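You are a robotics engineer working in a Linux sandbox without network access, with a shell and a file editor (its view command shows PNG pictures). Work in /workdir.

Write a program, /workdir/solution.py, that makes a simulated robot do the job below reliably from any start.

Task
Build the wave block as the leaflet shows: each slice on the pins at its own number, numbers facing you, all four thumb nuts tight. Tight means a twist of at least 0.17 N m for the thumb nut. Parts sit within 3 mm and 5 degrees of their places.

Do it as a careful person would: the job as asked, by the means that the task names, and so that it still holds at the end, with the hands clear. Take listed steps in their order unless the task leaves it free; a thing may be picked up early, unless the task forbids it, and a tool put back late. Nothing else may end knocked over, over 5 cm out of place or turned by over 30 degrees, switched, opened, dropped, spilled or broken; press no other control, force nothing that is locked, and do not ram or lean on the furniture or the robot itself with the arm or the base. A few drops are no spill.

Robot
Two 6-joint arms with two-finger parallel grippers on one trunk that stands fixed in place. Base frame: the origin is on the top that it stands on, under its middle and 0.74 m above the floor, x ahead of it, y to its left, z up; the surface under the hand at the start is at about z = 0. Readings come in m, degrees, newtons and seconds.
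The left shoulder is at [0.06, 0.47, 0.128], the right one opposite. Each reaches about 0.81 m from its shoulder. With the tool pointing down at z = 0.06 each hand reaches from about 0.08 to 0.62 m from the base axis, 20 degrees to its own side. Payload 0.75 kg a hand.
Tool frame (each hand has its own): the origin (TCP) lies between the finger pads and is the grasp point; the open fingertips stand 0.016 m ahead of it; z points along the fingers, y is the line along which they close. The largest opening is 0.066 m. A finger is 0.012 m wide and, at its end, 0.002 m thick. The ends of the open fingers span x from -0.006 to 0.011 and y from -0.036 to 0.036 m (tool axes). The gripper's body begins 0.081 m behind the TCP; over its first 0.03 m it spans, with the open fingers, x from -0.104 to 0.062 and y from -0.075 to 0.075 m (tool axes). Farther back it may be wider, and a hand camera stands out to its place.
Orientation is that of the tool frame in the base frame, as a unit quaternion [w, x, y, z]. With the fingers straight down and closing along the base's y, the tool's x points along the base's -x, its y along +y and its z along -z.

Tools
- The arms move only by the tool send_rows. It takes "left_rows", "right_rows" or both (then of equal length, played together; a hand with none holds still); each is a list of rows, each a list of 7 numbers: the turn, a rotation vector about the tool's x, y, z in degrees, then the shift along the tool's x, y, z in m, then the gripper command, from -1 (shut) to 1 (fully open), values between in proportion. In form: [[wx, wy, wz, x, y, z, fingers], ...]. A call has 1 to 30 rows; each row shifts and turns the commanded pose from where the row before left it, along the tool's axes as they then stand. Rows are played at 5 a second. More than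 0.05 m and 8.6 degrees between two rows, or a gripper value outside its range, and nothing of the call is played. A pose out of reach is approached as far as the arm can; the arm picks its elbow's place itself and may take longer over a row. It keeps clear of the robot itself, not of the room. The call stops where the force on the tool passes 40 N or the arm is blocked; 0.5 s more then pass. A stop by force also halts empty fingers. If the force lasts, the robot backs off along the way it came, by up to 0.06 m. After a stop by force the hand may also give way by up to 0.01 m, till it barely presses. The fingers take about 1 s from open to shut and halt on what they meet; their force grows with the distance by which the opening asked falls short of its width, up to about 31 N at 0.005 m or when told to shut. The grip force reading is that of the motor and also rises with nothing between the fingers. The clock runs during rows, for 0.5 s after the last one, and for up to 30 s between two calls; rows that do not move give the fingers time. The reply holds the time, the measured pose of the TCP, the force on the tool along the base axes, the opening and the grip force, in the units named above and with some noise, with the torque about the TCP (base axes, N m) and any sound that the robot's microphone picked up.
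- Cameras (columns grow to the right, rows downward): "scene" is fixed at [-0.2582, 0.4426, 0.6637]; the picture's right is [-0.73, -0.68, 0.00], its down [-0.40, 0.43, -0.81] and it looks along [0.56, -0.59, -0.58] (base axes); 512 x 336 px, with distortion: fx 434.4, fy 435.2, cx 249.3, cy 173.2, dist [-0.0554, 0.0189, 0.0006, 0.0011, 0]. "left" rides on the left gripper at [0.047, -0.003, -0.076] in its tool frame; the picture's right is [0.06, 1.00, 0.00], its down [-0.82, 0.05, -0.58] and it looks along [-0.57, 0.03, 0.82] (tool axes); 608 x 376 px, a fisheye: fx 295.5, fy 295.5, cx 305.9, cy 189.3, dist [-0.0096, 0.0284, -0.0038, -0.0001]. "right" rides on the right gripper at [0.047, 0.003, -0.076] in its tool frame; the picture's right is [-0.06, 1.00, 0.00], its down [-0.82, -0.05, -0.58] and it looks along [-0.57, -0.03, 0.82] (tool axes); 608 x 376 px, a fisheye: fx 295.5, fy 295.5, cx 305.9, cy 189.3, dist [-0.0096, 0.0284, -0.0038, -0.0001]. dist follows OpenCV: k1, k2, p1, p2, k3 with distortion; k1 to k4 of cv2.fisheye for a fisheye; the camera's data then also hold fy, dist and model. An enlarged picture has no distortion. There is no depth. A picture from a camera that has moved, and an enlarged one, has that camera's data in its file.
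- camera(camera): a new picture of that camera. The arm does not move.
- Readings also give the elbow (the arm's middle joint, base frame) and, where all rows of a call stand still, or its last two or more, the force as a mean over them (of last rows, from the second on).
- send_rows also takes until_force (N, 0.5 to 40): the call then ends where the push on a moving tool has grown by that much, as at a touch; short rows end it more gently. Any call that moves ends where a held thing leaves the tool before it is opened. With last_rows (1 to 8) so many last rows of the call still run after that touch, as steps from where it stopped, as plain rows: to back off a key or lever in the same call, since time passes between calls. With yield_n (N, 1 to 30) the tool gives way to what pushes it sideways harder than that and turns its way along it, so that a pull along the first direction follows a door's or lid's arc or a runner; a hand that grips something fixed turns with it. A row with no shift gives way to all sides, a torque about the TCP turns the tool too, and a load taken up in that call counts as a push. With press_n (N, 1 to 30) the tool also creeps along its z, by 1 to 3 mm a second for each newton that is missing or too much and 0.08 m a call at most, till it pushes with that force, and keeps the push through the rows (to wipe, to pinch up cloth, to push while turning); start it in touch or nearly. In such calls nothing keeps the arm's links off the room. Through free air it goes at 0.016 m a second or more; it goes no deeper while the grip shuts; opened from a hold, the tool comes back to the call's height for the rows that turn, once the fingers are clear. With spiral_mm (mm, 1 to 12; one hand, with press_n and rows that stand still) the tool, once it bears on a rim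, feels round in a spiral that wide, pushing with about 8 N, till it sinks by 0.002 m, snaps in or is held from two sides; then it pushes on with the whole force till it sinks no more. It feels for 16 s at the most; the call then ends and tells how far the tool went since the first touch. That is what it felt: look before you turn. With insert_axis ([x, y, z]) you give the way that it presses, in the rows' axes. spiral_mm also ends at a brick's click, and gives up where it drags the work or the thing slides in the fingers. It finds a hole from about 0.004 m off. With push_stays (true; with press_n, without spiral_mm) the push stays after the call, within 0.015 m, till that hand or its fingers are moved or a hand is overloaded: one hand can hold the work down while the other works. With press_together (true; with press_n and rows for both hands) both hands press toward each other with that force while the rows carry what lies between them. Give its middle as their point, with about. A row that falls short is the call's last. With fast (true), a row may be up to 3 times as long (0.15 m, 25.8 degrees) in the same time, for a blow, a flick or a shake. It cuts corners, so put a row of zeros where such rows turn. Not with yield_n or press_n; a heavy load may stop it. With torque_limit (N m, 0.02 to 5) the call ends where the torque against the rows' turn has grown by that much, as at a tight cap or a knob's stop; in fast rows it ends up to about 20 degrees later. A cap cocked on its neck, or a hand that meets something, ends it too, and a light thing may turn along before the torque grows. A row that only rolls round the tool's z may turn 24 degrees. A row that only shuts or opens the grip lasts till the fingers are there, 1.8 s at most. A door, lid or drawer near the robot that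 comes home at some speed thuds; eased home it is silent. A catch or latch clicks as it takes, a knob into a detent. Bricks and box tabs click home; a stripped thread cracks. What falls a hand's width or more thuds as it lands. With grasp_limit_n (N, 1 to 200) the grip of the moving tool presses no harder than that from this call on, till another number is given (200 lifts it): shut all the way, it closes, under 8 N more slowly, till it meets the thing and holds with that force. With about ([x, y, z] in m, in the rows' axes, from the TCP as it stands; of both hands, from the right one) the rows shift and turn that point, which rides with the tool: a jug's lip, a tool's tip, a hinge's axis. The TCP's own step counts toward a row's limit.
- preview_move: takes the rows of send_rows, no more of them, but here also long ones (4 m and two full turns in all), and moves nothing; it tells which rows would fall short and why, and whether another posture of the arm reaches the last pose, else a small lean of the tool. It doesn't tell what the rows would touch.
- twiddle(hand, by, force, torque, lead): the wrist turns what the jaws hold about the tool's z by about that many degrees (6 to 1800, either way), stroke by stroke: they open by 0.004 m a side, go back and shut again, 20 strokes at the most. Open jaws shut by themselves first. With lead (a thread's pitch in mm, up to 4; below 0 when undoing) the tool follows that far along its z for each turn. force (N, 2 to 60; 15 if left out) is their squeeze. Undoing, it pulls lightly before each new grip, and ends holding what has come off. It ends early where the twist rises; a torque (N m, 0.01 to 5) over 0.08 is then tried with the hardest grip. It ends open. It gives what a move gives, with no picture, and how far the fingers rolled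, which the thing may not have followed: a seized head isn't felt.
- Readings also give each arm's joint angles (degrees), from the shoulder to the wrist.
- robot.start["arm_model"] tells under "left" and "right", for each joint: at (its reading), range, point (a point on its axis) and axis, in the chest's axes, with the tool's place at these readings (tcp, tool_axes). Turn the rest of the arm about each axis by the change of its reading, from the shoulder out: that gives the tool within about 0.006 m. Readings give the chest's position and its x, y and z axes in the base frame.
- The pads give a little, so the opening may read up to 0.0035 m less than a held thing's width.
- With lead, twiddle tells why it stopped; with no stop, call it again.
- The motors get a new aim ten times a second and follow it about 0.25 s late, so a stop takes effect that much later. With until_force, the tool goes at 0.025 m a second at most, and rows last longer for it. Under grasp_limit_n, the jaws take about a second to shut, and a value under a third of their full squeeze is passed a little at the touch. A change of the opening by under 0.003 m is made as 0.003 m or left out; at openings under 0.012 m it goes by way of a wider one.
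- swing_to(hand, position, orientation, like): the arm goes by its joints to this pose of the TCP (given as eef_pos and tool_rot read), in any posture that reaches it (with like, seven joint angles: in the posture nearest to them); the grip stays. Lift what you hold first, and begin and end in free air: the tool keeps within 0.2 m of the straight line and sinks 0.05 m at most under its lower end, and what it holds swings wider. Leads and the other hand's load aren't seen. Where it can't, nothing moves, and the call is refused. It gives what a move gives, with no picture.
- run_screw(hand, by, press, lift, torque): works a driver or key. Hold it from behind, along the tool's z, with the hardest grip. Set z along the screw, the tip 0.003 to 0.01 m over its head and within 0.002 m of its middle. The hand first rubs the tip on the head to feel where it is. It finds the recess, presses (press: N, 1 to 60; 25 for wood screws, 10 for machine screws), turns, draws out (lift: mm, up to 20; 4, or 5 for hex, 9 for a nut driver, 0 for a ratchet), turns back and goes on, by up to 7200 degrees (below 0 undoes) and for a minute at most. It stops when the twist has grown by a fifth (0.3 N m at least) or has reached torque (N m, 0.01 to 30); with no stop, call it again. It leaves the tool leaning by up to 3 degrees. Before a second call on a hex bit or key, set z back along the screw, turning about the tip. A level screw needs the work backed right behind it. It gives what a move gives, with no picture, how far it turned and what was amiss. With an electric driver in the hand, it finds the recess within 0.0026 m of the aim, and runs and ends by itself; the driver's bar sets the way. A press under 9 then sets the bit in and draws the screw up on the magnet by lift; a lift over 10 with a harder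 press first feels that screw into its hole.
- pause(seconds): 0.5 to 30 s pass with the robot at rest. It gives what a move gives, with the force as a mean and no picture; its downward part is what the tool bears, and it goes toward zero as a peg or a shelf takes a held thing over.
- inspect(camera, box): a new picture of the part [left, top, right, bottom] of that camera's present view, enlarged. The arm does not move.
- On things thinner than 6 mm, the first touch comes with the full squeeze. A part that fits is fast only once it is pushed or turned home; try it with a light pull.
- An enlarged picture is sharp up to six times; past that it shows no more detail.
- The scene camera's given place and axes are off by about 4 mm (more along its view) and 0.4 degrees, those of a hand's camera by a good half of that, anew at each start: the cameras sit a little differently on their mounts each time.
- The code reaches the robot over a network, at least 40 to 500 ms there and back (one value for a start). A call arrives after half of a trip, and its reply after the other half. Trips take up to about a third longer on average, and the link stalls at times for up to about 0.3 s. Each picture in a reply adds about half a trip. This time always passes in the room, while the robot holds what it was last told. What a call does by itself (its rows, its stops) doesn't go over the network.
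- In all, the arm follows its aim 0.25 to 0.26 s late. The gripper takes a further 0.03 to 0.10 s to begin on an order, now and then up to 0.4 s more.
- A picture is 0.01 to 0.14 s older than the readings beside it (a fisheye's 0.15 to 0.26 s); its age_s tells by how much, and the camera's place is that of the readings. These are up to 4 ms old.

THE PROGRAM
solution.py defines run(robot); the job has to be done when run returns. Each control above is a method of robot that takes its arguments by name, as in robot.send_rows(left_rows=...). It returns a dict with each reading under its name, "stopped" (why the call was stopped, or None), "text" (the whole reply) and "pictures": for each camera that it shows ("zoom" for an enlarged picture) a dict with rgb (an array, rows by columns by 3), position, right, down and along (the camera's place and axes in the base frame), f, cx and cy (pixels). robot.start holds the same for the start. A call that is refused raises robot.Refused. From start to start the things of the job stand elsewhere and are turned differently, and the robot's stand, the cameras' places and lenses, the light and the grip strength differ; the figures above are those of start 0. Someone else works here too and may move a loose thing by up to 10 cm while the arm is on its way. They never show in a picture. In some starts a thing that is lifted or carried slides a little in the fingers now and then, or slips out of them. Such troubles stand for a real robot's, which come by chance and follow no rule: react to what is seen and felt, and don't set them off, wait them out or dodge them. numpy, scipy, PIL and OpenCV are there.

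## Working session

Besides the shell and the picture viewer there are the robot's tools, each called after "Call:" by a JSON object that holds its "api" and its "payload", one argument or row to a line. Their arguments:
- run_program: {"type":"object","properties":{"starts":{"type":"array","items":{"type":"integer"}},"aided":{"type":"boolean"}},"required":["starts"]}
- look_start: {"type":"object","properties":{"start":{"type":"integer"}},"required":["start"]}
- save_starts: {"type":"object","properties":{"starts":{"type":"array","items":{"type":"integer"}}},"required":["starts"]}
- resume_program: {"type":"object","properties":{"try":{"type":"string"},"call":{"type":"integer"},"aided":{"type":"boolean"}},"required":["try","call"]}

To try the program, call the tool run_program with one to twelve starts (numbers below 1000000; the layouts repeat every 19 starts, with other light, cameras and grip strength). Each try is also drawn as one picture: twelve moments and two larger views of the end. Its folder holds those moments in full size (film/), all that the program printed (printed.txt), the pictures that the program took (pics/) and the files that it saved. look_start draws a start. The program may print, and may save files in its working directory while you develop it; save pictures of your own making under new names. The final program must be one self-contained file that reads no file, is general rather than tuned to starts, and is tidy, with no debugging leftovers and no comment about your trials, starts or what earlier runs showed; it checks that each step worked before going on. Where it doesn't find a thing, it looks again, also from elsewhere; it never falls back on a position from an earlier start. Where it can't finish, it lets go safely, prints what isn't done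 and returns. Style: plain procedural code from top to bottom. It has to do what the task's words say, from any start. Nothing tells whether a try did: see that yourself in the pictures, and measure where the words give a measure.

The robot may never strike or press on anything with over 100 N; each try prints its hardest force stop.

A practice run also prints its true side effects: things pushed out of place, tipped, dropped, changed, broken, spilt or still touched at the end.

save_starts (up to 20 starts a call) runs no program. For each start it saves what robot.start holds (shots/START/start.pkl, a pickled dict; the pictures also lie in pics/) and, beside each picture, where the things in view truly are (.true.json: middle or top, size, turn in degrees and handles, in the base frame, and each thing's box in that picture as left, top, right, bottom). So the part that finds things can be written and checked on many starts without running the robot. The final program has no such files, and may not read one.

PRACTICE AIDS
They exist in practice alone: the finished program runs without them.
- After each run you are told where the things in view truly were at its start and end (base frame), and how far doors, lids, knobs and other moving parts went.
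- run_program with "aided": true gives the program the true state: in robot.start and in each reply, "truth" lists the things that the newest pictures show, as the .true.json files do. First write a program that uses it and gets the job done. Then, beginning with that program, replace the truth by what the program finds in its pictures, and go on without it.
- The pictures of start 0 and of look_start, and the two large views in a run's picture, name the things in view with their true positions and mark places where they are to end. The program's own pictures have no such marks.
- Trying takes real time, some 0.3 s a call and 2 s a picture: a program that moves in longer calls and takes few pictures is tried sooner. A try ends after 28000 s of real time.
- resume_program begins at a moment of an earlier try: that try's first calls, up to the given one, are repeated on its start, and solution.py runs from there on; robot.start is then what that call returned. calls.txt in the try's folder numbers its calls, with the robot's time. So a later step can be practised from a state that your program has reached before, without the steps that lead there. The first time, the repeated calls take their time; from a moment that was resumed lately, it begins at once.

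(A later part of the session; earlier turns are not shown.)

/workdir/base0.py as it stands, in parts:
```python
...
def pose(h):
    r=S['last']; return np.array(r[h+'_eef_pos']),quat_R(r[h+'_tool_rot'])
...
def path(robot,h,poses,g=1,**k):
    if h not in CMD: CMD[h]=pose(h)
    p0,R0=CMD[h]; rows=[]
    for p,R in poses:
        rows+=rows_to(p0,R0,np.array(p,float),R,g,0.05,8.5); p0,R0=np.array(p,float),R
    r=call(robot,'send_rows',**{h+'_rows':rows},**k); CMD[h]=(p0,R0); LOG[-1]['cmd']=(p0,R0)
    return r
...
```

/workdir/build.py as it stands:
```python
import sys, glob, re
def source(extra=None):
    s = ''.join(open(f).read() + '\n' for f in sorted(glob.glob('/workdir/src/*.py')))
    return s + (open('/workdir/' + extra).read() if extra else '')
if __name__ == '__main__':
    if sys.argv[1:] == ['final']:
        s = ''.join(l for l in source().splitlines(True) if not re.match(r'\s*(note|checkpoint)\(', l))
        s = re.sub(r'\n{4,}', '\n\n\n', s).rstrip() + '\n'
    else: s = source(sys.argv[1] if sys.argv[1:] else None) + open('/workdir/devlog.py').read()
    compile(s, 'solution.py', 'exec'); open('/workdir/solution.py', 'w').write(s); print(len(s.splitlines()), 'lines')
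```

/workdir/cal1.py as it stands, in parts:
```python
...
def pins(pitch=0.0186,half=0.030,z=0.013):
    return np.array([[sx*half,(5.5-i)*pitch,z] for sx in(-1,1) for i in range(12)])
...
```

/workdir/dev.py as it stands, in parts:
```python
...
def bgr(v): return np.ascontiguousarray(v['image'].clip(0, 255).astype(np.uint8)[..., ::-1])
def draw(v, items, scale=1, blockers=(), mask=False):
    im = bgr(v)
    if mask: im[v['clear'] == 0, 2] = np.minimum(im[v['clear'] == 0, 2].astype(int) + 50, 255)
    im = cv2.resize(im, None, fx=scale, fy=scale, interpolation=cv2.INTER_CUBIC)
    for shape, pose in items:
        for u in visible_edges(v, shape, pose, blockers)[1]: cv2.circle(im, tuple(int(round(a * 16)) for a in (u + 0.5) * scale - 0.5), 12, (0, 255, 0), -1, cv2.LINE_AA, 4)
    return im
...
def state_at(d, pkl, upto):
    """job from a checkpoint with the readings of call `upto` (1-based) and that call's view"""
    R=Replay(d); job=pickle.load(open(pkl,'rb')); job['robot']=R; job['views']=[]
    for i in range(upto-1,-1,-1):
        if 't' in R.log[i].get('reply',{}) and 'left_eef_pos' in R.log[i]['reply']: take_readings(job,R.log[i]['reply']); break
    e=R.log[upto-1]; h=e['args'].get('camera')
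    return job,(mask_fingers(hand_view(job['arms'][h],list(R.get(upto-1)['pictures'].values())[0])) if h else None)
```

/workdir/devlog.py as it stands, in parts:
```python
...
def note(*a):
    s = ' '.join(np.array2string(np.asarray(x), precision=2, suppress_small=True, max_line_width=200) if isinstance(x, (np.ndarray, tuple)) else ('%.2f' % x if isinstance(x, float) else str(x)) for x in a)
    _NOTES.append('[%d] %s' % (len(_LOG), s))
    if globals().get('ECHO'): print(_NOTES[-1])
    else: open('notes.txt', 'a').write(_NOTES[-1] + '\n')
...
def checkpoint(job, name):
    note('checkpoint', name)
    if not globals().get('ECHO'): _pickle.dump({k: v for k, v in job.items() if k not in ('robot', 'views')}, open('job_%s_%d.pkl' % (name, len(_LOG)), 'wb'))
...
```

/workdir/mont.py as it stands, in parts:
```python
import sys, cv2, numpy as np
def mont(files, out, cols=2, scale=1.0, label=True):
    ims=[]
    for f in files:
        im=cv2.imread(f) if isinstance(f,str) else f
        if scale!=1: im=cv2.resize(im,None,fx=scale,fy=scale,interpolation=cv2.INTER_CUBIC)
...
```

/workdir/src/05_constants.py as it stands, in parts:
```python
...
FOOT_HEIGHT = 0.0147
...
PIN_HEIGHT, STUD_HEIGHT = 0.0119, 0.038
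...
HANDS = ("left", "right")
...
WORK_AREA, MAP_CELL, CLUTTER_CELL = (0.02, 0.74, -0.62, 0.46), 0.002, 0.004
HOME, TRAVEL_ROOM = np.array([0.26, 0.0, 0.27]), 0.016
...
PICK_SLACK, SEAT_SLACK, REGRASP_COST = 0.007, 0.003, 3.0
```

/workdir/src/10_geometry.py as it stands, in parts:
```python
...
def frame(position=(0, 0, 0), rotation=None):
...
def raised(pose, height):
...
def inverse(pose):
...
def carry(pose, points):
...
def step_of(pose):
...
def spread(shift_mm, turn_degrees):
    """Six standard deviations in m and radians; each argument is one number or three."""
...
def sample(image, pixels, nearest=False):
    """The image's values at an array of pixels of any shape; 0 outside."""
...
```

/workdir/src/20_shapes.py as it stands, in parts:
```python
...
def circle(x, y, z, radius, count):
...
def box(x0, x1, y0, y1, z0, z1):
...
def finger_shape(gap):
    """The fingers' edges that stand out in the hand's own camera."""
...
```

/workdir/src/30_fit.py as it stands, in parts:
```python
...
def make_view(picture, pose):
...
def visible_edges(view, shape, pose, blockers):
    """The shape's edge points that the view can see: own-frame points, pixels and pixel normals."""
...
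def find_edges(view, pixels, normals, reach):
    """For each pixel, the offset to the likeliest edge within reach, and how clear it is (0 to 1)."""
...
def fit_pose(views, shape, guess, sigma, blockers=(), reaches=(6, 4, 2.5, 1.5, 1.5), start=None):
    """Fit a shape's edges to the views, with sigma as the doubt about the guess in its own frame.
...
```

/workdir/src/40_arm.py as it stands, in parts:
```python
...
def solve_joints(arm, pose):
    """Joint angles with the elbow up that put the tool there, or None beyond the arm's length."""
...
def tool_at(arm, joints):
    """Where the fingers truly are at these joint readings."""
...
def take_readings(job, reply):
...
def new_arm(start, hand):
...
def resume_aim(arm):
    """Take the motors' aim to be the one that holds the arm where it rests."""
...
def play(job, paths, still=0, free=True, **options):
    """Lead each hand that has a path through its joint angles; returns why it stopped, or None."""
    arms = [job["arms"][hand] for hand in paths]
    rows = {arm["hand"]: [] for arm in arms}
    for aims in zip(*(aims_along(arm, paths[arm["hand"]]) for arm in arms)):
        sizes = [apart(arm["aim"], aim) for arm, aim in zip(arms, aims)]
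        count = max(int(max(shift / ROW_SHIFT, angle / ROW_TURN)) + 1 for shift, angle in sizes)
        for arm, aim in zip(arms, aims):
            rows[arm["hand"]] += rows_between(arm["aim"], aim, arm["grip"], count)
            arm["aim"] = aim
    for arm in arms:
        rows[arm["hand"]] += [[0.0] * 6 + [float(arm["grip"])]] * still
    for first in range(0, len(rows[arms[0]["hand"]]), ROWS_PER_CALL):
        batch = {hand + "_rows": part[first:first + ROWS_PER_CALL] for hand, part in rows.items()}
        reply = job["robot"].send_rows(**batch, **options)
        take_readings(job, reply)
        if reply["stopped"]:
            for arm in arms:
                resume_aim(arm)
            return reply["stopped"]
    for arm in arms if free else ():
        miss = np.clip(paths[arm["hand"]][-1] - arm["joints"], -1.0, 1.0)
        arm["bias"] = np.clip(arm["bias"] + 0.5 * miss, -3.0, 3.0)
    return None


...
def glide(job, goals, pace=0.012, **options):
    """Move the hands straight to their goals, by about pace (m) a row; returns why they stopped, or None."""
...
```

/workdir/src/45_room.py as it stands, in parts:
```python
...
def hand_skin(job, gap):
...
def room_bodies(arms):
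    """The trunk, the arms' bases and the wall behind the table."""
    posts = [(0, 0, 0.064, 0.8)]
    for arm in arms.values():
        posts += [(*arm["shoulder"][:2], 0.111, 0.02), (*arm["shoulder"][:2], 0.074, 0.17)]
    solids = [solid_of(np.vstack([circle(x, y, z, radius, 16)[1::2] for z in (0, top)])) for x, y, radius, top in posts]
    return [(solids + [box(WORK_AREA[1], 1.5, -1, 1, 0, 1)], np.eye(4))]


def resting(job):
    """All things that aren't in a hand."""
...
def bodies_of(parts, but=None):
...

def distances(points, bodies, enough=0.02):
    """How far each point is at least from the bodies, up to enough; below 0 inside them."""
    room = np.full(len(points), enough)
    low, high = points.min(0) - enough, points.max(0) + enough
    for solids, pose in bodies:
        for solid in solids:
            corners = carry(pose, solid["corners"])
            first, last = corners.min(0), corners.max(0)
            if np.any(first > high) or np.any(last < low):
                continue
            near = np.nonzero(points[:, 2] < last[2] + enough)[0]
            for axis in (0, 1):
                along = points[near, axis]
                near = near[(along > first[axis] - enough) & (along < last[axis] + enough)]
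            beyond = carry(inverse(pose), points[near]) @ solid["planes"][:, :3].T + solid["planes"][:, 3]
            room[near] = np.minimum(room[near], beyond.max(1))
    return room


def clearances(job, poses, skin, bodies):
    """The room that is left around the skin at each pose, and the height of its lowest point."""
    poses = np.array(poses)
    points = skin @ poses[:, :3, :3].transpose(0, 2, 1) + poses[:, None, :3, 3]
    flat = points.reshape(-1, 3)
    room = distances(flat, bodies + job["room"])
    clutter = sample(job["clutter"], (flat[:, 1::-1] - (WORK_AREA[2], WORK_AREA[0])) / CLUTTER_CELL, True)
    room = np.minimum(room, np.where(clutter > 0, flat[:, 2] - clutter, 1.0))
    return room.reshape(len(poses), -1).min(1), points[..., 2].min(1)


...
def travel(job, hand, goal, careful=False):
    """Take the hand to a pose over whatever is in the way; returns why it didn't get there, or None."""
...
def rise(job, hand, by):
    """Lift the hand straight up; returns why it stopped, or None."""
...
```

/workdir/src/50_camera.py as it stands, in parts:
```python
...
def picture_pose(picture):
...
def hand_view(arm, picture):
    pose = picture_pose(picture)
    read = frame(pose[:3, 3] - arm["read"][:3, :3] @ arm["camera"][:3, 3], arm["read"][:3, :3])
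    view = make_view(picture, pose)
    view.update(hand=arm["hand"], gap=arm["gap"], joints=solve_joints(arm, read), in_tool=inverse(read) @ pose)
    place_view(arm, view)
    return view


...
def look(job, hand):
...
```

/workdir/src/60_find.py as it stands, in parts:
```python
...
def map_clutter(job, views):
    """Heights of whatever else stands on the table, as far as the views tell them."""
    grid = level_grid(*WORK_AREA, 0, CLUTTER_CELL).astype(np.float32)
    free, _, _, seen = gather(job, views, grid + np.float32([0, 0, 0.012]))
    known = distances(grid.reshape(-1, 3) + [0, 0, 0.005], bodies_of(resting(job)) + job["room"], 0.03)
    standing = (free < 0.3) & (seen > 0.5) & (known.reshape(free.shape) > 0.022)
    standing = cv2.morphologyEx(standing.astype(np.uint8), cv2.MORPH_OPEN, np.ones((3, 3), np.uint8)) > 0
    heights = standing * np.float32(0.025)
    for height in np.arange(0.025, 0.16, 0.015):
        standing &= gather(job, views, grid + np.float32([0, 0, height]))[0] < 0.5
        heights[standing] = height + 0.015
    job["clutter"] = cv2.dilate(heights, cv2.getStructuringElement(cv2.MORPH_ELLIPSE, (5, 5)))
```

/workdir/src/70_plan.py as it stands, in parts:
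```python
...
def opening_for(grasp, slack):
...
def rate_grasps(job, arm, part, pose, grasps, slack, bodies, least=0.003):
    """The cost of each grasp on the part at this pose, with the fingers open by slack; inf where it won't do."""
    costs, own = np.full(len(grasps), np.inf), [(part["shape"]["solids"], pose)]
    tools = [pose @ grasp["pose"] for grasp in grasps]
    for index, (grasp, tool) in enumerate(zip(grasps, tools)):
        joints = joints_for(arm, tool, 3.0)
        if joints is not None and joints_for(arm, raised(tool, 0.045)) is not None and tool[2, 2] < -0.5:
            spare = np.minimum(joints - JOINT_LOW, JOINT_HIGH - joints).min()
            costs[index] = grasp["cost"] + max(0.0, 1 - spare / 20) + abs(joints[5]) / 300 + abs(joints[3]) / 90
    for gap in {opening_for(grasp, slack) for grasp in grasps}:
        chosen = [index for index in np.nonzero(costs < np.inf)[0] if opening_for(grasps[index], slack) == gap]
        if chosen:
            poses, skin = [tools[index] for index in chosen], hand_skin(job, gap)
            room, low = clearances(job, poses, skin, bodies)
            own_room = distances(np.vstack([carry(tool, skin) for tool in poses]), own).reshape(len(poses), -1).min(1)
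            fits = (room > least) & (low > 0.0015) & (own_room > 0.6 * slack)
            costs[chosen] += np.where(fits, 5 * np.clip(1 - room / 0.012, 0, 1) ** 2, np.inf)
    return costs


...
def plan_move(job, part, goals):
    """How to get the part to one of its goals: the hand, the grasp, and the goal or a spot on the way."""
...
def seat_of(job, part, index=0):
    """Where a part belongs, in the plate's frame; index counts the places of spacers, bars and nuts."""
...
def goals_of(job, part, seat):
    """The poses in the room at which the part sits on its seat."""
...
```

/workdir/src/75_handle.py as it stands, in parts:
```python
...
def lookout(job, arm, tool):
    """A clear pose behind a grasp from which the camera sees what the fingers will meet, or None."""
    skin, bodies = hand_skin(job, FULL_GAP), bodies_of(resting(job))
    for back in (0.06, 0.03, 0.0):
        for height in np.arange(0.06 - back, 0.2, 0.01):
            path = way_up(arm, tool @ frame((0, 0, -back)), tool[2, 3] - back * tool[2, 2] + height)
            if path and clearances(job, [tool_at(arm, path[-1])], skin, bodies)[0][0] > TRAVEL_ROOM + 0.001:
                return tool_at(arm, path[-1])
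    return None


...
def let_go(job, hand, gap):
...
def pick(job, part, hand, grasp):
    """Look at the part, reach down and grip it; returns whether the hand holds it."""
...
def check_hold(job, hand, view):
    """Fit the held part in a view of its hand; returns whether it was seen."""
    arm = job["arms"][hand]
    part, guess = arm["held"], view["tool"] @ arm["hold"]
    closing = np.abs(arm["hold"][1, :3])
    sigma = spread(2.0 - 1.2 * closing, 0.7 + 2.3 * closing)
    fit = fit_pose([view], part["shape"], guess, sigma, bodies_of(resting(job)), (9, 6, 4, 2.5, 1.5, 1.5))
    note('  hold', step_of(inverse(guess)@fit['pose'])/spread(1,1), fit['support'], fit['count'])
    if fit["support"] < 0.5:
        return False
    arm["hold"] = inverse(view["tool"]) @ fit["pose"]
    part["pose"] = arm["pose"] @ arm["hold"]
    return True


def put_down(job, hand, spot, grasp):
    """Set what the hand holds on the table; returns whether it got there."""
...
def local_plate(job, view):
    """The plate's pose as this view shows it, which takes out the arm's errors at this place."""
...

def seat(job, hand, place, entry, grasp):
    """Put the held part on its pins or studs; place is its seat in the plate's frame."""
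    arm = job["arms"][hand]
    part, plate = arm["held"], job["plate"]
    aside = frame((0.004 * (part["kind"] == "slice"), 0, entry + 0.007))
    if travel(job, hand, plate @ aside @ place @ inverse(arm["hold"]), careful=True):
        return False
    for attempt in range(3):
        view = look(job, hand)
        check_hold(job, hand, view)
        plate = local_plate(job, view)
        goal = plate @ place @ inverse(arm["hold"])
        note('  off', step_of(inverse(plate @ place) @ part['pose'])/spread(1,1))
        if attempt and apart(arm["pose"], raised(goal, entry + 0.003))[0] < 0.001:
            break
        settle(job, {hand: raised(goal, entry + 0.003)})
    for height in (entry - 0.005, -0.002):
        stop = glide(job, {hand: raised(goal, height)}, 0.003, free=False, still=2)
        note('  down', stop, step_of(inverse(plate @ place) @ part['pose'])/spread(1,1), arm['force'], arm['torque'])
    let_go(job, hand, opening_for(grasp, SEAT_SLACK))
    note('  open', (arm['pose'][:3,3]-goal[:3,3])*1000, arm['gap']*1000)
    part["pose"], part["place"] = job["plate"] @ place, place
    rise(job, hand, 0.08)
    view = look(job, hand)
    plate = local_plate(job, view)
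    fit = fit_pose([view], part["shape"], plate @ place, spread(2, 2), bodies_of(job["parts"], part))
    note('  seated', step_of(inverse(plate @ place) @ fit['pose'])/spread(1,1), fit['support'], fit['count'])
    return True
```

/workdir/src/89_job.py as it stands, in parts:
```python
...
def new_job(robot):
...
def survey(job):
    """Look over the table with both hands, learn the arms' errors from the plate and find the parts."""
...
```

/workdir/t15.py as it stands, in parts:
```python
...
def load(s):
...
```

View /workdir/v/a.png

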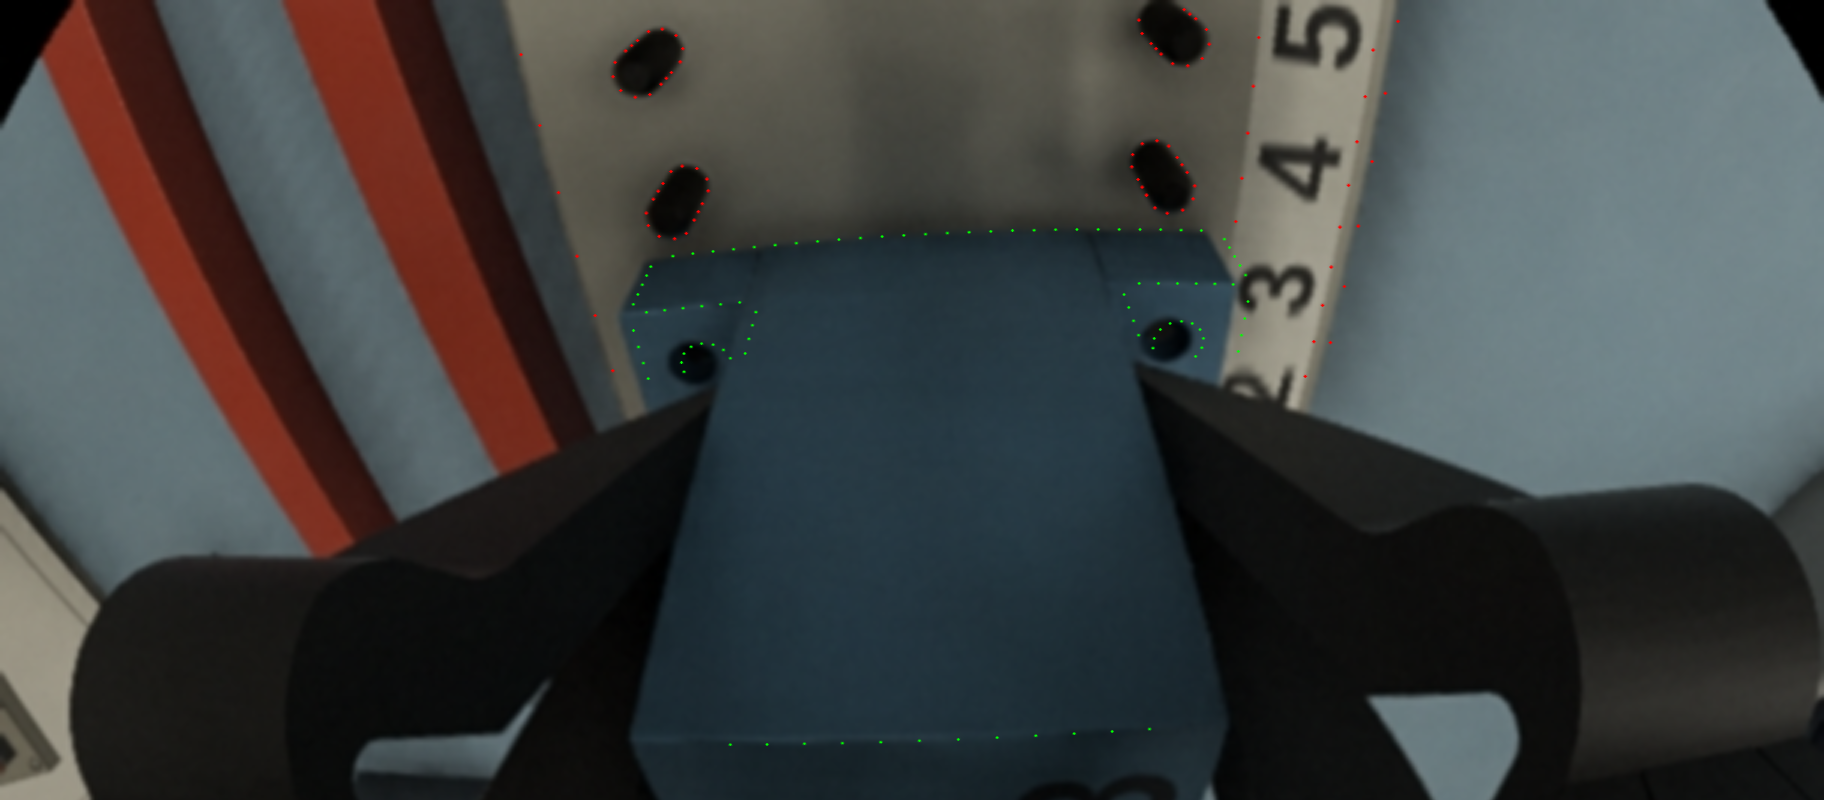

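```bash
cd /workdir && python3 - <<'EOF'
p='/workdir/src/75_handle.py'; s=open(p).read()
s=s.replace('''    sigma = spread(2.0 - 1.2 * closing, 0.7 + 2.3 * closing)
    fit = fit_pose([view], part["shape"], guess, sigma, bodies_of(resting(job)), (9, 6, 4, 2.5, 1.5, 1.5))
''','''    sigma = spread(3.0, 0.7 + 2.3 * closing)
    fit = fit_pose([view], part["shape"], guess, sigma, bodies_of(resting(job)), (10, 8, 6, 4, 2.5, 1.5, 1.5))
''')
open(p,'w').write(s)
p='/workdir/src/40_arm.py'; s=open(p).read()
s=s.replace('''            for arm in arms:
                resume_aim(arm)
            return reply["stopped"]''','''            for arm in arms:
                arm["aim"] = arm["read"]
            return reply["stopped"]''')
open(p,'w').write(s)
EOF
cat > t18.py <<'EOF'
exec(open('dev.py').read()); note=lambda *a:None
for c in (12,18,25,32,39,53,81,102,116,130,137,144,151):
    job,v=state_at('runs/008_start1','runs/008_start1/job_hover_11.pkl',c); arm=job['arms']['right']; H=arm['hold']
    check_hold(job,'right',v); pl=local_plate(job,v); p=arm['held']
    print(c,step_of(inverse(pl@seat_of(job,p))@p['pose'])/spread(1,1),step_of(inverse(H)@arm['hold'])/spread(1,1),step_of(inverse(job['plate'])@pl)/spread(1,1))
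f=fit_pose([dict(v,clear=np.ones_like(v['clear']))],finger_shape(arm['gap']),v['tool'],spread(2,0.2),bodies_of([p]),reaches=(8,5,3,2,1.5)); print(step_of(inverse(v['tool'])@f['pose'])/spread(1,1),f['support'])
im=draw(dict(v,clear=np.ones_like(v['clear'])),[(p['shape'],p['pose']),(finger_shape(arm['gap']),v['tool'])],3)
cv2.imwrite('v/a.png',im[:900])
print(pickle.load(open('/workdir/runs/008_start1/log.pkl','rb'))['log'][135]['reply']['text'])
EOF
python3 t18.py
```

```text
12 [ 2.71  0.3  23.44 -0.18 -0.49 -0.31] [-0.51 -0.23  0.24 -0.22 -0.38  0.05] [-0.1  -1.16  0.78 -0.11  0.15 -0.  ]
18 [-0.57 -0.98 10.96 -0.08 -0.07 -0.11] [-0.1  -0.12 -0.05 -0.26 -0.68  0.17] [-0.23 -1.14  0.96 -0.12  0.14  0.04]
25 [-0.47  0.75 11.98  0.31  0.2  -0.62] [-0.23 -0.23 -0.01 -0.25 -0.68 -0.02] [-0.32 -1.28  0.61 -0.12  0.12  0.06]
32 [-1.27 -1.21 11.02  0.14  0.33 -0.35] [-0.28 -0.09  0.08 -0.17 -0.61  0.23] [-0.22 -1.12  0.78 -0.11  0.13  0.06]
39 [-0.18  0.49 12.07  0.48  0.39 -0.2 ] [-0.22 -0.07  0.14 -0.1  -0.57 -0.11] [-0.13 -1.31  0.79 -0.15  0.12  0.04]
53 [-0.29 -2.17  8.67 -0.01 -0.14 -0.43] [-0.27 -0.2   0.1  -0.16 -0.6  -0.  ] [-0.25 -1.27  0.81 -0.11  0.14  0.01]
81 [-0.74 -2.25  8.72 -0.24  0.12 -0.29] [-0.27 -0.08  0.07 -0.25 -0.65  0.2 ] [-0.22 -1.15  0.84 -0.12  0.15  0.  ]
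102 [-0.33 -1.66  9.09  0.38 -0.02  0.02] [-0.28 -0.08  0.09 -0.14 -0.63  0.02] [-0.09 -1.38  0.78 -0.1   0.14  0.03]
116 [-0.37 -1.68  9.57 -0.09  0.24  0.17] [-0.22 -0.43  0.04 -0.34 -0.71  0.21] [-0.23 -1.61  0.8  -0.14  0.13  0.02]
130 [-1.06 -1.15 10.67 -0.03 -0.02 -0.08] [-0.13 -0.2   0.03 -0.2  -0.78  0.23] [-0.18 -1.3   0.84 -0.1   0.15  0.05]
137 [-0.13 -1.82 -0.02  0.28 -1.19 -0.06] [-0.07 -0.06  0.13 -0.14 -1.15 -0.3 ] [-0.57 -1.18  0.91 -0.15  0.14 -0.12]
144 [-0.79 -1.62 -0.07  0.35 -1.18 -0.11] [ 0.39 -0.24  0.33 -0.02 -1.86 -0.19] [-0.03 -1.46  1.   -0.16  0.15  0.02]
151 [-0.8  -1.37 -0.19 -0.05 -0.89  0.31] [ 0.6  -0.03  0.23 -0.26 -2.3   0.06] [-0.06 -1.36  0.78 -0.18  0.14  0.03]
[-0.19 -0.17 -0.14 -0.01  0.   -0.11] 0.8708348191958589
, -0.9, 1.0]
right_mean force: [0.88, -0.01, 9.67]
right_torque: [-0.05, 0.09, 0.05]
right_finger_gap: 0.0428
right_grasp_force: 32.7
right_joint angles: [58.7, 18.1, 0.0, 100.3, 7.0, 52.1, -35.0]
right_elbow: [0.1378, -0.3421, 0.395]
right joints allow a turn about the tool's z of: [210.0, -140.0]
the right tool went since the first touch: [-0.0028, 0.0034, -0.0121]
chest position: [-0.0001, 0.0001, 0.128]
chest axes: [[1.0, 0.0, 0.0], [0.0, 1.0, 0.0], [0.0, 0.0, 1.0]]
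stopped in row 3 (right hand): it sank and bears again, or is held from two sides; the commanded pose is now the measured one
```

View /workdir/v/a.png

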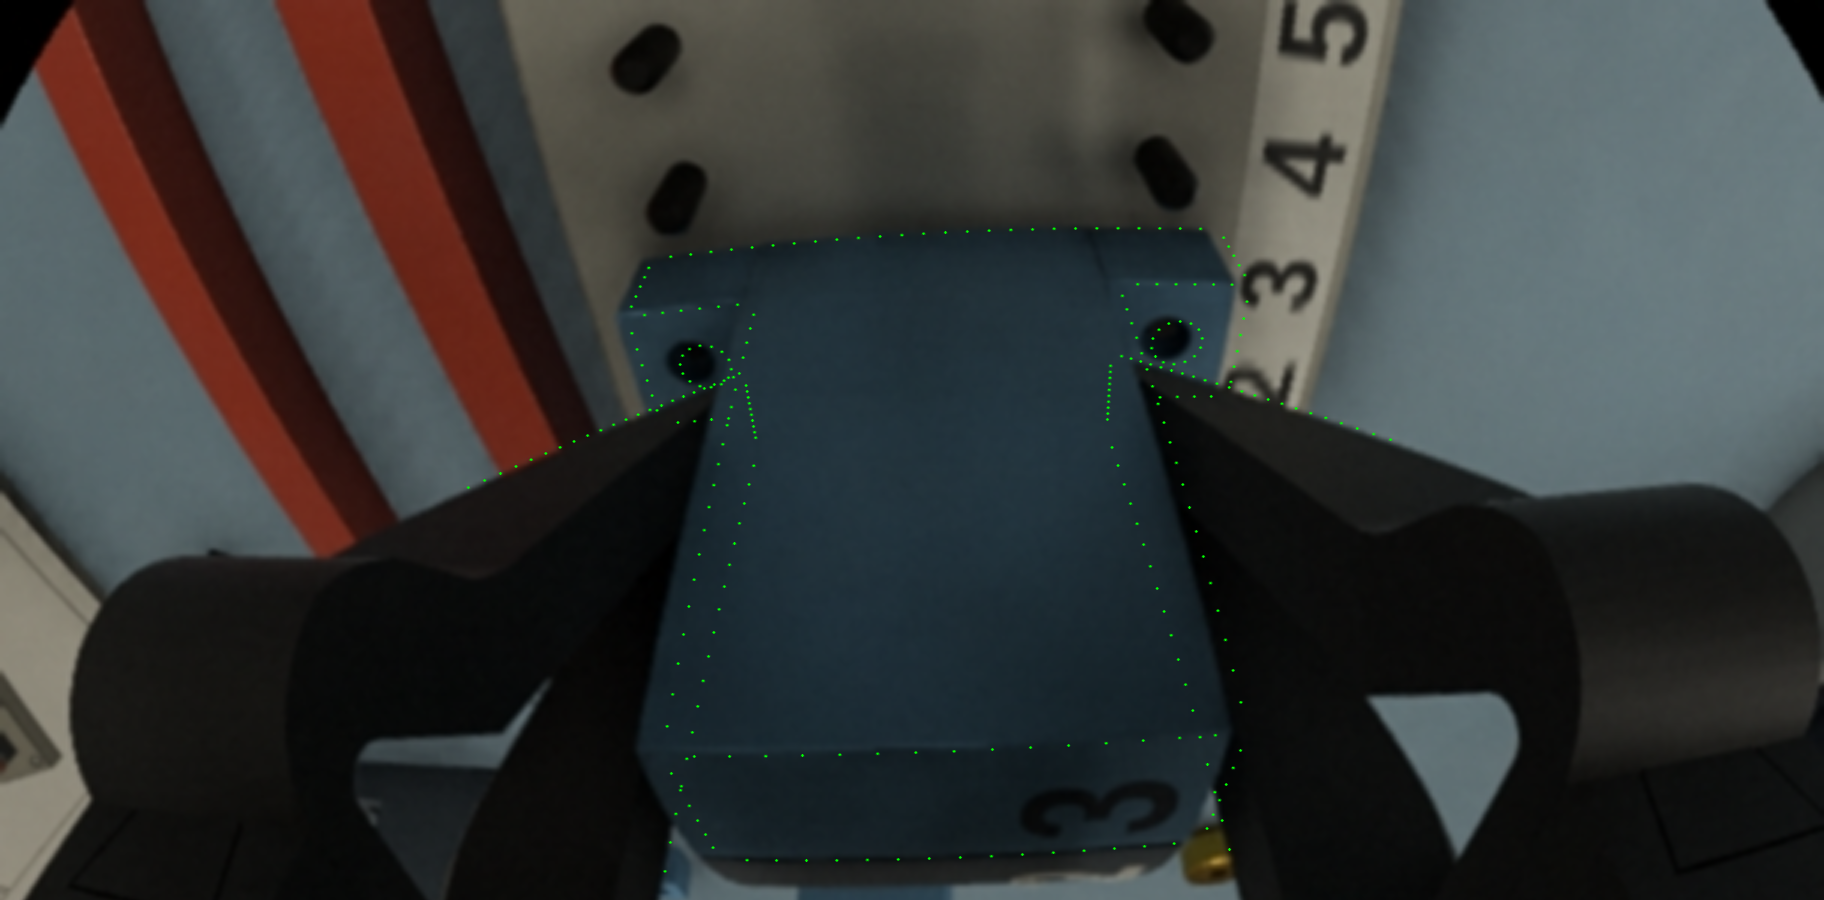

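```bash
cd /workdir && cat > t19.py <<'EOF'
exec(open('dev.py').read()); note=lambda *a:None
job,v=state_at('runs/008_start1','runs/008_start1/job_hover_11.pkl',151); arm=job['arms']['right']; p=arm['held']
print(arm['hold']*[1,1,1,1000]); print(step_of(inverse(v['tool'])@arm['pose'])/spread(1,1))
g=v['tool']@arm['hold']
for n in range(1,8):
    f=fit_pose([v],p['shape'],g,spread(3,(0.7,3,0.7)),(),(10,8,6,4,2.5,1.5,1.5)[:n]); print(n,step_of(inverse(g)@f['pose'])/spread(1,1),f['support'])
f=fit_pose([v],p['shape'],g,spread(3,(0.7,3,0.7)),(),start=g@frame((0,0.0016,0))); print(step_of(inverse(g)@f['pose'])/spread(1,1),f['support'])
pts,px,nm=visible_edges(v,p['shape'],g,()); o,c=find_edges(v,px,nm,10)
im=cv2.resize(bgr(v),None,fx=4,fy=4,interpolation=cv2.INTER_CUBIC)
for a,b,cc in zip(px,px+nm*o[:,None],c): cv2.line(im,tuple(((a+.5)*4).astype(int)),tuple(((b+.5)*4).astype(int)),(0,int(255*cc),255-int(255*cc)),1); cv2.circle(im,tuple(((a+.5)*4).astype(int)),2,(255,255,255),-1)
cv2.imwrite('v/a.png',im[200:1200,700:1800])
EOF
python3 t19.py
```

```text
[[   0.98   -0.     -0.21    9.83]
 [  -0.     -1.      0.      0.  ]
 [  -0.21    0.     -0.98   41.26]
 [   0.      0.      0.   1000.  ]]
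[-0.23  1.69 -0.18 -0.    0.    0.  ]
1 [ 0.69 -0.02  0.39 -0.07 -1.91 -0.11] 0.6683705358573484
2 [ 0.73 -0.01  0.44 -0.04 -2.   -0.13] 0.6922066346678696
3 [ 0.74 -0.    0.45 -0.12 -2.03 -0.11] 0.6933163630465533
4 [ 0.71 -0.03  0.35 -0.01 -2.15 -0.18] 0.7214425229235999
5 [ 0.68 -0.01  0.3  -0.13 -2.23 -0.12] 0.7322845957892689
6 [ 0.64 -0.04  0.25 -0.24 -2.31  0.  ] 0.7337212177523517
7 [ 0.6  -0.03  0.23 -0.26 -2.3   0.06] 0.7342662037484292
[ 0.6  -0.02  0.22 -0.24 -2.3   0.03] 0.7363126746401338
```

View /workdir/v/a.png

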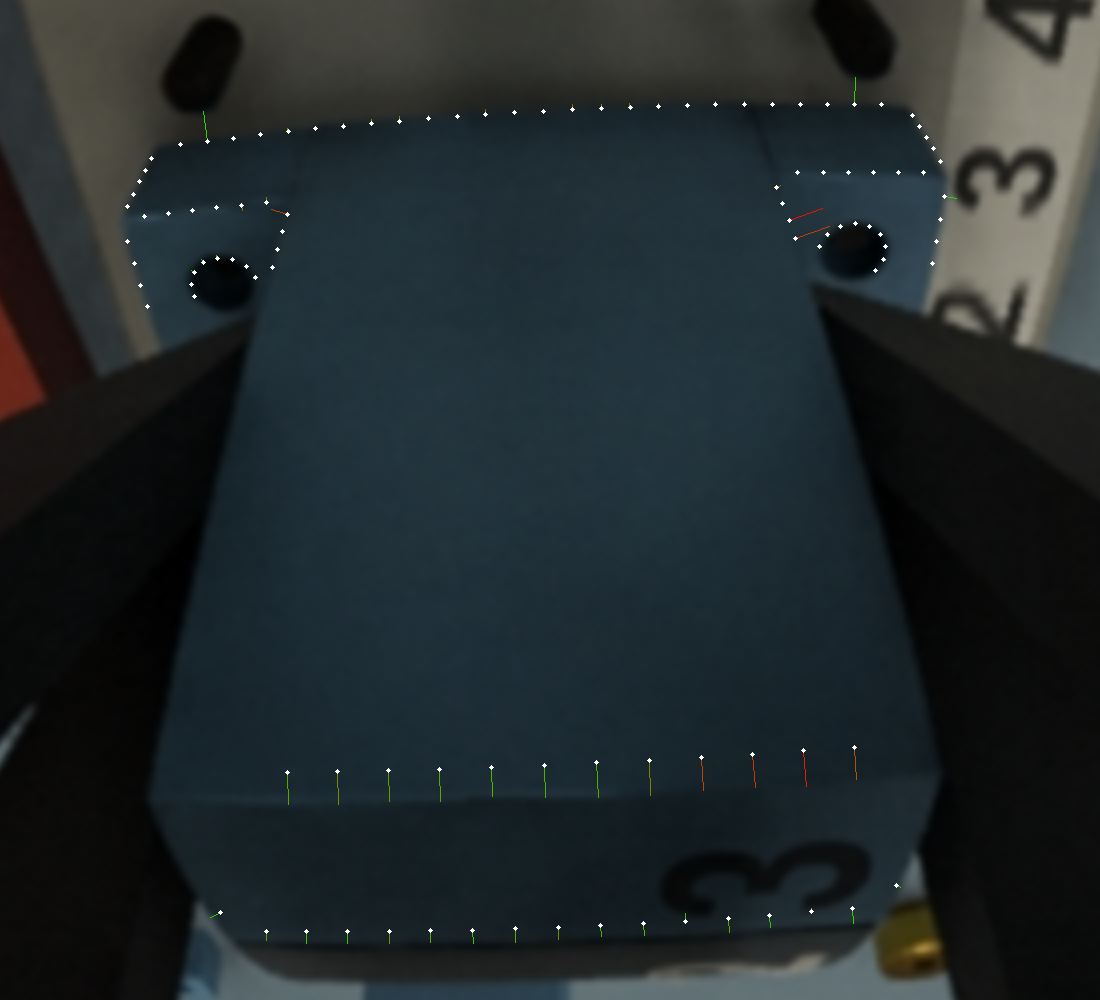

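```bash
cd /workdir && cat > t19.py <<'EOF'
exec(open('dev.py').read()); note=lambda *a:None
for d in ('runs/007_start1','runs/006_start0','runs/006_start5'):
  L=pickle.load(open(d+'/log.pkl','rb')); job={'arms':{h:new_arm(L['start'],h) for h in HANDS}}; take_readings(job,L['start']); X={h:[] for h in HANDS}
  for h in HANDS: X[h].append(inverse(job['arms'][h]['read'])@picture_pose(L['start']['pictures'][h]))
  for e in L['log']:
    if e['call']=='camera': h=e['args']['camera']; X[h].append(inverse(job['arms'][h]['read'])@picture_pose(e['reply']['pictures'][h]))
    else: take_readings(job,e['reply'])
  for h in HANDS:
    A=np.array([np.r_[x[:3,3]*1000,step_of(inverse(X[h][0])@x)[3:]*57.3] for x in X[h]]); print(d,h,A[0],A[1:].mean(0),A[1:].std(0))
print(L['start']['pictures']['right'], L['start']['right_eef_pos'], L['start']['right_tool_rot'])
print(L['log'][2]['reply']['pictures']['right'], L['log'][1]['reply']['right_eef_pos'], L['log'][1]['reply']['right_tool_rot'])
EOF
python3 t19.py
```

```text
runs/007_start1 left [ 46.69  -3.74 -75.19   0.     0.     0.  ] [ 46.81  -3.11 -75.33   0.05  -0.05  -0.01] [0.79 0.58 0.16 0.1  0.07 0.06]
runs/007_start1 right [ 46.     3.68 -75.87   0.     0.     0.  ] [ 46.36   2.79 -75.71  -0.11  -0.04  -0.09] [0.56 0.88 0.24 0.1  0.07 0.07]
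runs/006_start0 left [ 47.55  -1.99 -75.11   0.     0.     0.  ] [ 47.47  -2.53 -75.41   0.08  -0.     0.08] [0.39 0.45 0.21 0.06 0.05 0.09]
runs/006_start0 right [ 47.95   2.24 -75.43   0.     0.     0.  ] [ 47.41   2.48 -75.71   0.13  -0.03  -0.08] [0.58 0.62 0.22 0.07 0.06 0.04]
runs/006_start5 left [ 46.85  -1.89 -75.35   0.     0.     0.  ] [ 47.24  -2.03 -75.39   0.06  -0.08  -0.02] [0.7  0.37 0.21 0.09 0.06 0.06]
runs/006_start5 right [ 48.4    2.79 -75.73   0.     0.     0.  ] [ 47.75   2.85 -75.7   -0.01  -0.01  -0.14] [0.6  0.83 0.23 0.1  0.06 0.06]
{'position': array([ 0.23, -0.22,  0.4 ]), 'right': array([ 0.06,  1.  , -0.01]), 'down': array([ 0.82, -0.05,  0.57]), 'along': array([ 0.57, -0.04, -0.82]), 'f': 295.5, 'cx': 305.9, 'cy': 189.3, 'fy': 295.5, 'dist': array([-0.01,  0.03, -0.  , -0.  ]), 'model': 'fisheye', 'age_s': 0.211} [0.2778, -0.2203, 0.3287] [-0.002, -0.001, 1.0, -0.004]
{'position': array([ 0.25, -0.17,  0.31]), 'right': array([0.06, 1.  , 0.  ]), 'down': array([ 0.9 , -0.06,  0.43]), 'along': array([ 0.43, -0.03, -0.9 ]), 'f': 295.5, 'cx': 305.9, 'cy': 189.3, 'fy': 295.5, 'dist': array([-0.01,  0.03, -0.  , -0.  ]), 'model': 'fisheye', 'age_s': 0.212} [0.286, -0.1706, 0.23] [-0.085, 0.001, 0.996, 0.005]
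```

```bash
cd /workdir && cat > t19.py <<'EOF'
exec(open('dev.py').read()); note=lambda *a:None
for d in ('runs/007_start1','runs/006_start0','runs/006_start5'):
  L=pickle.load(open(d+'/log.pkl','rb')); job={'arms':{h:new_arm(L['start'],h) for h in HANDS}}; take_readings(job,L['start']); X={h:[] for h in HANDS}; last=L['start']
  for e in L['log']:
    if e['call']=='camera': h=e['args']['camera']; X[h].append((job['arms'][h]['read'],picture_pose(e['reply']['pictures'][h]),last[h+'_joint angles'],job['arms'][h]['joints']))
    else: take_readings(job,e['reply']); last=e['reply']
  for h in HANDS:
    A=np.vstack([np.hstack([p[:3,:3]@(inverse(p)@X[h][0][0]@inverse(X[h][0][0])@r)[:3,:3],np.eye(3)]) for r,p,_,_ in X[h]]); b=np.concatenate([p[:3,3]-r[:3,3] for r,p,_,_ in X[h]])*1000
    s=np.linalg.lstsq(A,b,rcond=None)[0]; print(d,h,s,(b-A@s).reshape(-1,3).std(0))
    J=np.array([np.array(j)[[0,1,3,4,5,6]] for _,_,j,_ in X[h]]); Q=np.array([q for *_,q in X[h]]); sg=np.sign(np.sum((J-J.mean(0))*(Q-Q.mean(0)),0)); print('   joints',(Q-sg*J).mean(0),(Q-sg*J).std(0))
EOF
python3 t19.py
```

```text
runs/007_start1 left [ 47.04  -2.82 -75.82   0.34  -0.97  -0.46] [0.19 0.15 0.1 ]
   joints [ 0.01  0.05 -0.13 -0.02  0.07 -0.02] [0.03 0.07 0.13 0.05 0.11 0.07]
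runs/007_start1 right [ 46.98   2.94 -75.36   0.98   0.68   0.38] [0.17 0.19 0.22]
   joints [-0.03  0.   -0.05  0.02  0.03  0.01] [0.06 0.05 0.07 0.08 0.06 0.07]
runs/006_start0 left [ 47.03  -2.85 -75.63  -0.25   0.76  -0.23] [0.11 0.12 0.12]
   joints [ 0.    0.02 -0.06  0.05  0.03 -0.06] [0.03 0.05 0.07 0.07 0.05 0.07]
runs/006_start0 right [ 46.91   2.72 -75.12  -0.77  -0.63   0.59] [0.13 0.17 0.18]
   joints [-0.01 -0.   -0.03 -0.02  0.01  0.02] [0.06 0.04 0.06 0.07 0.06 0.07]
runs/006_start5 left [ 46.98  -2.69 -75.74   0.25   1.01  -0.39] [0.15 0.15 0.13]
   joints [ 0.02  0.02 -0.11  0.03  0.03 -0.03] [0.03 0.05 0.1  0.07 0.1  0.06]
runs/006_start5 right [ 47.17   2.77 -75.81  -1.15  -0.1   -0.11] [0.18 0.21 0.18]
   joints [ 0.03 -0.02 -0.04 -0.01  0.04  0.08] [0.04 0.05 0.08 0.07 0.08 0.06]
```

```bash
cd /workdir && python3 - <<'EOF'
p='/workdir/src/50_camera.py'; s=open(p).read()
s=s.replace('''    pose = picture_pose(picture)
    read = frame(pose[:3, 3] - arm["read"][:3, :3] @ arm["camera"][:3, 3], arm["read"][:3, :3])
    view = make_view(picture, pose)
    view.update(hand=arm["hand"], gap=arm["gap"], joints=solve_joints(arm, read), in_tool=inverse(read) @ pose)
''','''    view = make_view(picture, picture_pose(picture))
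    in_tool = frame(arm["camera"][:3, 3], arm["read"][:3, :3].T @ view["pose"][:3, :3])
    view.update(hand=arm["hand"], gap=arm["gap"], joints=arm["joints"], in_tool=in_tool)
''')
open(p,'w').write(s)
p='/workdir/src/75_handle.py'; s=open(p).read()
i=s.index('def seat(job')
s=s[:i]+'''def feel_down(job, hand, force, width):
    """Press down and feel round in a spiral this wide (m) till what the hand holds sinks onto its pins."""
    arm = job["arms"][hand]
    down = [float(value) for value in -arm["aim"][2, :3]]
    reply = job["robot"].send_rows(**{hand + "_rows": [[0.0] * 6 + [arm["grip"]]] * 3}, press_n=force,
                                   spiral_mm=1000 * width, insert_axis=down)
    take_readings(job, reply)
    note('  spiral', reply['t'], reply['text'][reply['text'].find('tool went'):][:75].replace('\\n',' '))
    arm["aim"] = arm["read"]


def height_over(part, goal):
    return part["pose"][2, 3] - goal[2, 3]


def seat(job, hand, place, entry, grasp):
    """Put the held part on its pins or studs; place is its seat in the plate's frame."""
    arm = job["arms"][hand]
    part, plate = arm["held"], job["plate"]
    aside = frame((0.003 * (part["kind"] == "slice"), 0, entry + 0.012))
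    if travel(job, hand, plate @ aside @ place @ inverse(arm["hold"]), careful=True):
        return False
    for attempt in range(4):
        view = look(job, hand)
        check_hold(job, hand, view)
        goal = local_plate(job, view) @ place
        for height in (0.007, 0.003):
            glide(job, {hand: raised(goal, entry + height) @ inverse(arm["hold"])}, 0.006, still=1)
            note('  off', step_of(inverse(goal) @ part['pose'])/spread(1,1))
        glide(job, {hand: raised(goal, entry - 0.003) @ inverse(arm["hold"])}, 0.003, free=False)
        note('  enter', step_of(inverse(goal) @ part['pose'])/spread(1,1), arm['force'])
        if height_over(part, goal) < entry - 0.002:
            glide(job, {hand: raised(goal, -0.002) @ inverse(arm["hold"])}, 0.004, free=False)
        else:
            feel_down(job, hand, 8, 0.004)
        note('  down', step_of(inverse(goal) @ part['pose'])/spread(1,1), arm['force'])
        if height_over(part, goal) < 0.003:
            break
        glide(job, {hand: raised(goal, entry + 0.012) @ inverse(arm["hold"])}, 0.006, still=1)
    let_go(job, hand, opening_for(grasp, SEAT_SLACK))
    part["pose"], part["place"] = job["plate"] @ place, place
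    rise(job, hand, 0.08)
    view = look(job, hand)
    plate = local_plate(job, view)
    fit = fit_pose([view], part["shape"], plate @ place, spread(2, 2), bodies_of(job["parts"], part))
    note('  seated', step_of(inverse(plate @ place) @ fit['pose'])/spread(1,1), fit['support'], fit['count'])
    return True
'''
s=s.replace('''            if path and clearances(job, [tool_at(arm, path[-1])], skin, bodies)[0][0] > TRAVEL_ROOM + 0.001:
''','''            if path and clearances(job, [tool_at(arm, path[-1])], skin, bodies)[0][0] > TRAVEL_ROOM + 0.001:
''')
open(p,'w').write(s)
p='/workdir/src/45_room.py'; s=open(p).read()
s=s.replace('''    room = distances(flat, bodies + job["room"])
''','''    room = np.minimum(distances(flat, bodies), 2.5 * distances(flat, job["room"]))
''')
open(p,'w').write(s)
EOF
cat > t20.py <<'EOF'
exec(open('dev.py').read())
job,v=state_at('runs/007_start1','runs/007_start1/job_slice4_141.pkl',141); arm=job['arms']['right']
p=[p for p in job['parts'] if p['number']==4][0]; plan=plan_move(job,p,goals_of(job,p,seat_of(job,p))); T=p['pose']@plan['grasp']['pose']
print(clearances(job,[raised(T,h) for h in (0,0.05,0.1,0.15)],hand_skin(job,0.066),bodies_of(resting(job),p)), lookout(job,arm,T))
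print(distances(carry(T,hand_skin(job,0.066)),job['room']).min())
EOF
python3 t20.py
```

```text
[0] plan slice 4 right last cost 2.94 lean -12 width 44.00
(array([0.02, 0.02, 0.02, 0.02]), array([0.02, 0.07, 0.12, 0.17])) [[-0.49 -0.87  0.1   0.15]
 [-0.85  0.5   0.18 -0.03]
 [-0.21  0.   -0.98  0.11]
 [ 0.    0.    0.    1.  ]]
0.01437252138835892
```

```bash
cd /workdir && python3 - <<'EOF'
p='/workdir/src/45_room.py'; s=open(p).read()
s=s.replace('''    room = np.minimum(distances(flat, bodies), 2.5 * distances(flat, job["room"]))
''','''    room = distances(flat, bodies + job["room"])
''')
s=s.replace('''    """The trunk, the arms' bases and the wall behind the table."""
''','''    """The wall behind the table with the trunk, and the arms' bases."""
''')
s=s.replace('''    return [(solids + [box(WORK_AREA[1], 1.5, -1, 1, 0, 1)], np.eye(4))]''','''    return [([box(WORK_AREA[1], 1.5, -1, 1, 0, 1), solids[0]], np.eye(4)), (solids[1:], np.eye(4))]''')
s=s.replace('''def distances(points, bodies, enough=0.02):
    """How far each point is at least from the bodies, up to enough; below 0 inside them."""
    room''','''def distances(points, bodies, enough=0.02):
    """How far each point is at least from the bodies, up to enough; below 0 inside them."""
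    layout, points = points.shape[:-1], points.reshape(-1, 3)
    room''').replace('''            room[near] = np.minimum(room[near], beyond.max(1))
    return room
''','''            room[near] = np.minimum(room[near], beyond.max(1))
    return room.reshape(layout)


def carried(poses, skin):
    poses = np.array(poses)
    return skin @ poses[:, :3, :3].transpose(0, 2, 1) + poses[:, None, :3, 3]
''')
s=s.replace('''    poses = np.array(poses)
    points = skin @ poses[:, :3, :3].transpose(0, 2, 1) + poses[:, None, :3, 3]
    flat = points.reshape(-1, 3)
    room = distances(flat, bodies + job["room"])
    clutter = sample(job["clutter"], (flat[:, 1::-1] - (WORK_AREA[2], WORK_AREA[0])) / CLUTTER_CELL, True)
    room = np.minimum(room, np.where(clutter > 0, flat[:, 2] - clutter, 1.0))
    return room.reshape(len(poses), -1).min(1), points[..., 2].min(1)
''','''    points = carried(poses, skin)
    clutter = sample(job["clutter"], (points[..., 1::-1] - (WORK_AREA[2], WORK_AREA[0])) / CLUTTER_CELL, True)
    room = np.minimum(distances(points, bodies + job["room"]), np.where(clutter > 0, points[..., 2] - clutter, 1.0))
    return room.min(1), points[..., 2].min(1)
''')
open(p,'w').write(s)
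p='/workdir/src/70_plan.py'; s=open(p).read()
s=s.replace('''            own_room = distances(np.vstack([carry(tool, skin) for tool in poses]), own).reshape(len(poses), -1).min(1)
            fits = (room > least) & (low > 0.0015) & (own_room > 0.6 * slack)
''','''            fits = (room > least) & (low > 0.0015) & (distances(carried(poses, skin), own).min(1) > 0.6 * slack)
            fits &= distances(carried(poses, job["palm skin"]), job["room"][:1], 0.03).min(1) > TRAVEL_ROOM + 0.008
''')
open(p,'w').write(s)
p='/workdir/src/60_find.py'; s=open(p).read()
s=s.replace('''distances(grid.reshape(-1, 3) + [0, 0, 0.005], bodies_of''','''distances(grid + [0, 0, 0.005], bodies_of''').replace("(known.reshape(free.shape) > 0.022)","(known > 0.022)")
open(p,'w').write(s)
EOF
cat > x4.py <<'EOF'
def bring(job, part, place, entry):
    goals=goals_of(job,part,place)
    for k in range(4):
        plan=plan_move(job,part,goals)
        if not pick(job,part,plan['hand'],plan['grasp']): note('pick failed'); continue
        if plan['last']: return plan
        put_down(job,plan['hand'],plan['goal'],plan['grasp'])
def run(robot):
    job = new_job(robot)
    survey(job)
    parts=[[p for p in job['parts'] if p['number']==n][0] for n in (1,2)]+[max([p for p in job['parts'] if p['kind']=='spacer'],key=lambda p:-p['pose'][1,3])]
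    for part in parts:
        entry=PIN_HEIGHT if part['number'] else STUD_HEIGHT
        plan=bring(job,part,seat_of(job,part,1),entry)
        seat(job,plan['hand'],inverse(job['plate'])@plan['goal'],entry,plan['grasp'])
    checkpoint(job,'spacer')
    part=min([p for p in job['parts'] if p['kind']=='nut'],key=lambda p:p['pose'][1,3])
    plan=bring(job,part,seat_of(job,part,3),0); hand=plan['hand']; arm=job['arms'][hand]
    place=inverse(job['plate'])@plan['goal']; entry=STUD_HEIGHT-2*FOOT_HEIGHT
    travel(job, hand, raised(plan['goal'],entry+0.012) @ inverse(arm["hold"]), careful=True)
    view = look(job, hand); check_hold(job, hand, view); goal = local_plate(job, view) @ place
    for height in (0.007, 0.003):
        glide(job, {hand: raised(goal, entry + height) @ inverse(arm["hold"])}, 0.006, still=1)
        note('  off', step_of(inverse(goal) @ part['pose'])/spread(1,1))
    look(job,hand)
    checkpoint(job,'nut')
    glide(job, {hand: raised(goal, entry - 0.003) @ inverse(arm["hold"])}, 0.003, free=False)
    note('  enter', step_of(inverse(goal) @ part['pose'])/spread(1,1), arm['force'])
    look(job,hand)
    feel_down(job,hand,6,0.003)
    note('  felt', step_of(inverse(goal) @ part['pose'])/spread(1,1), arm['force'])
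    look(job,hand)
    checkpoint(job,'nutdown')
    for k in range(2):
        r=robot.twiddle(hand=hand,by=720,lead=1.0,torque=0.25); take_readings(job,r); note(r['t'],r['stopped'],r['text'][r['text'].find('right_finger_gap'):])
        note('  tw', step_of(inverse(goal) @ part['pose'])/spread(1,1), arm['force']); look(job,hand)
EOF
python3 build.py x4.py
```

```text
1648 lines
```

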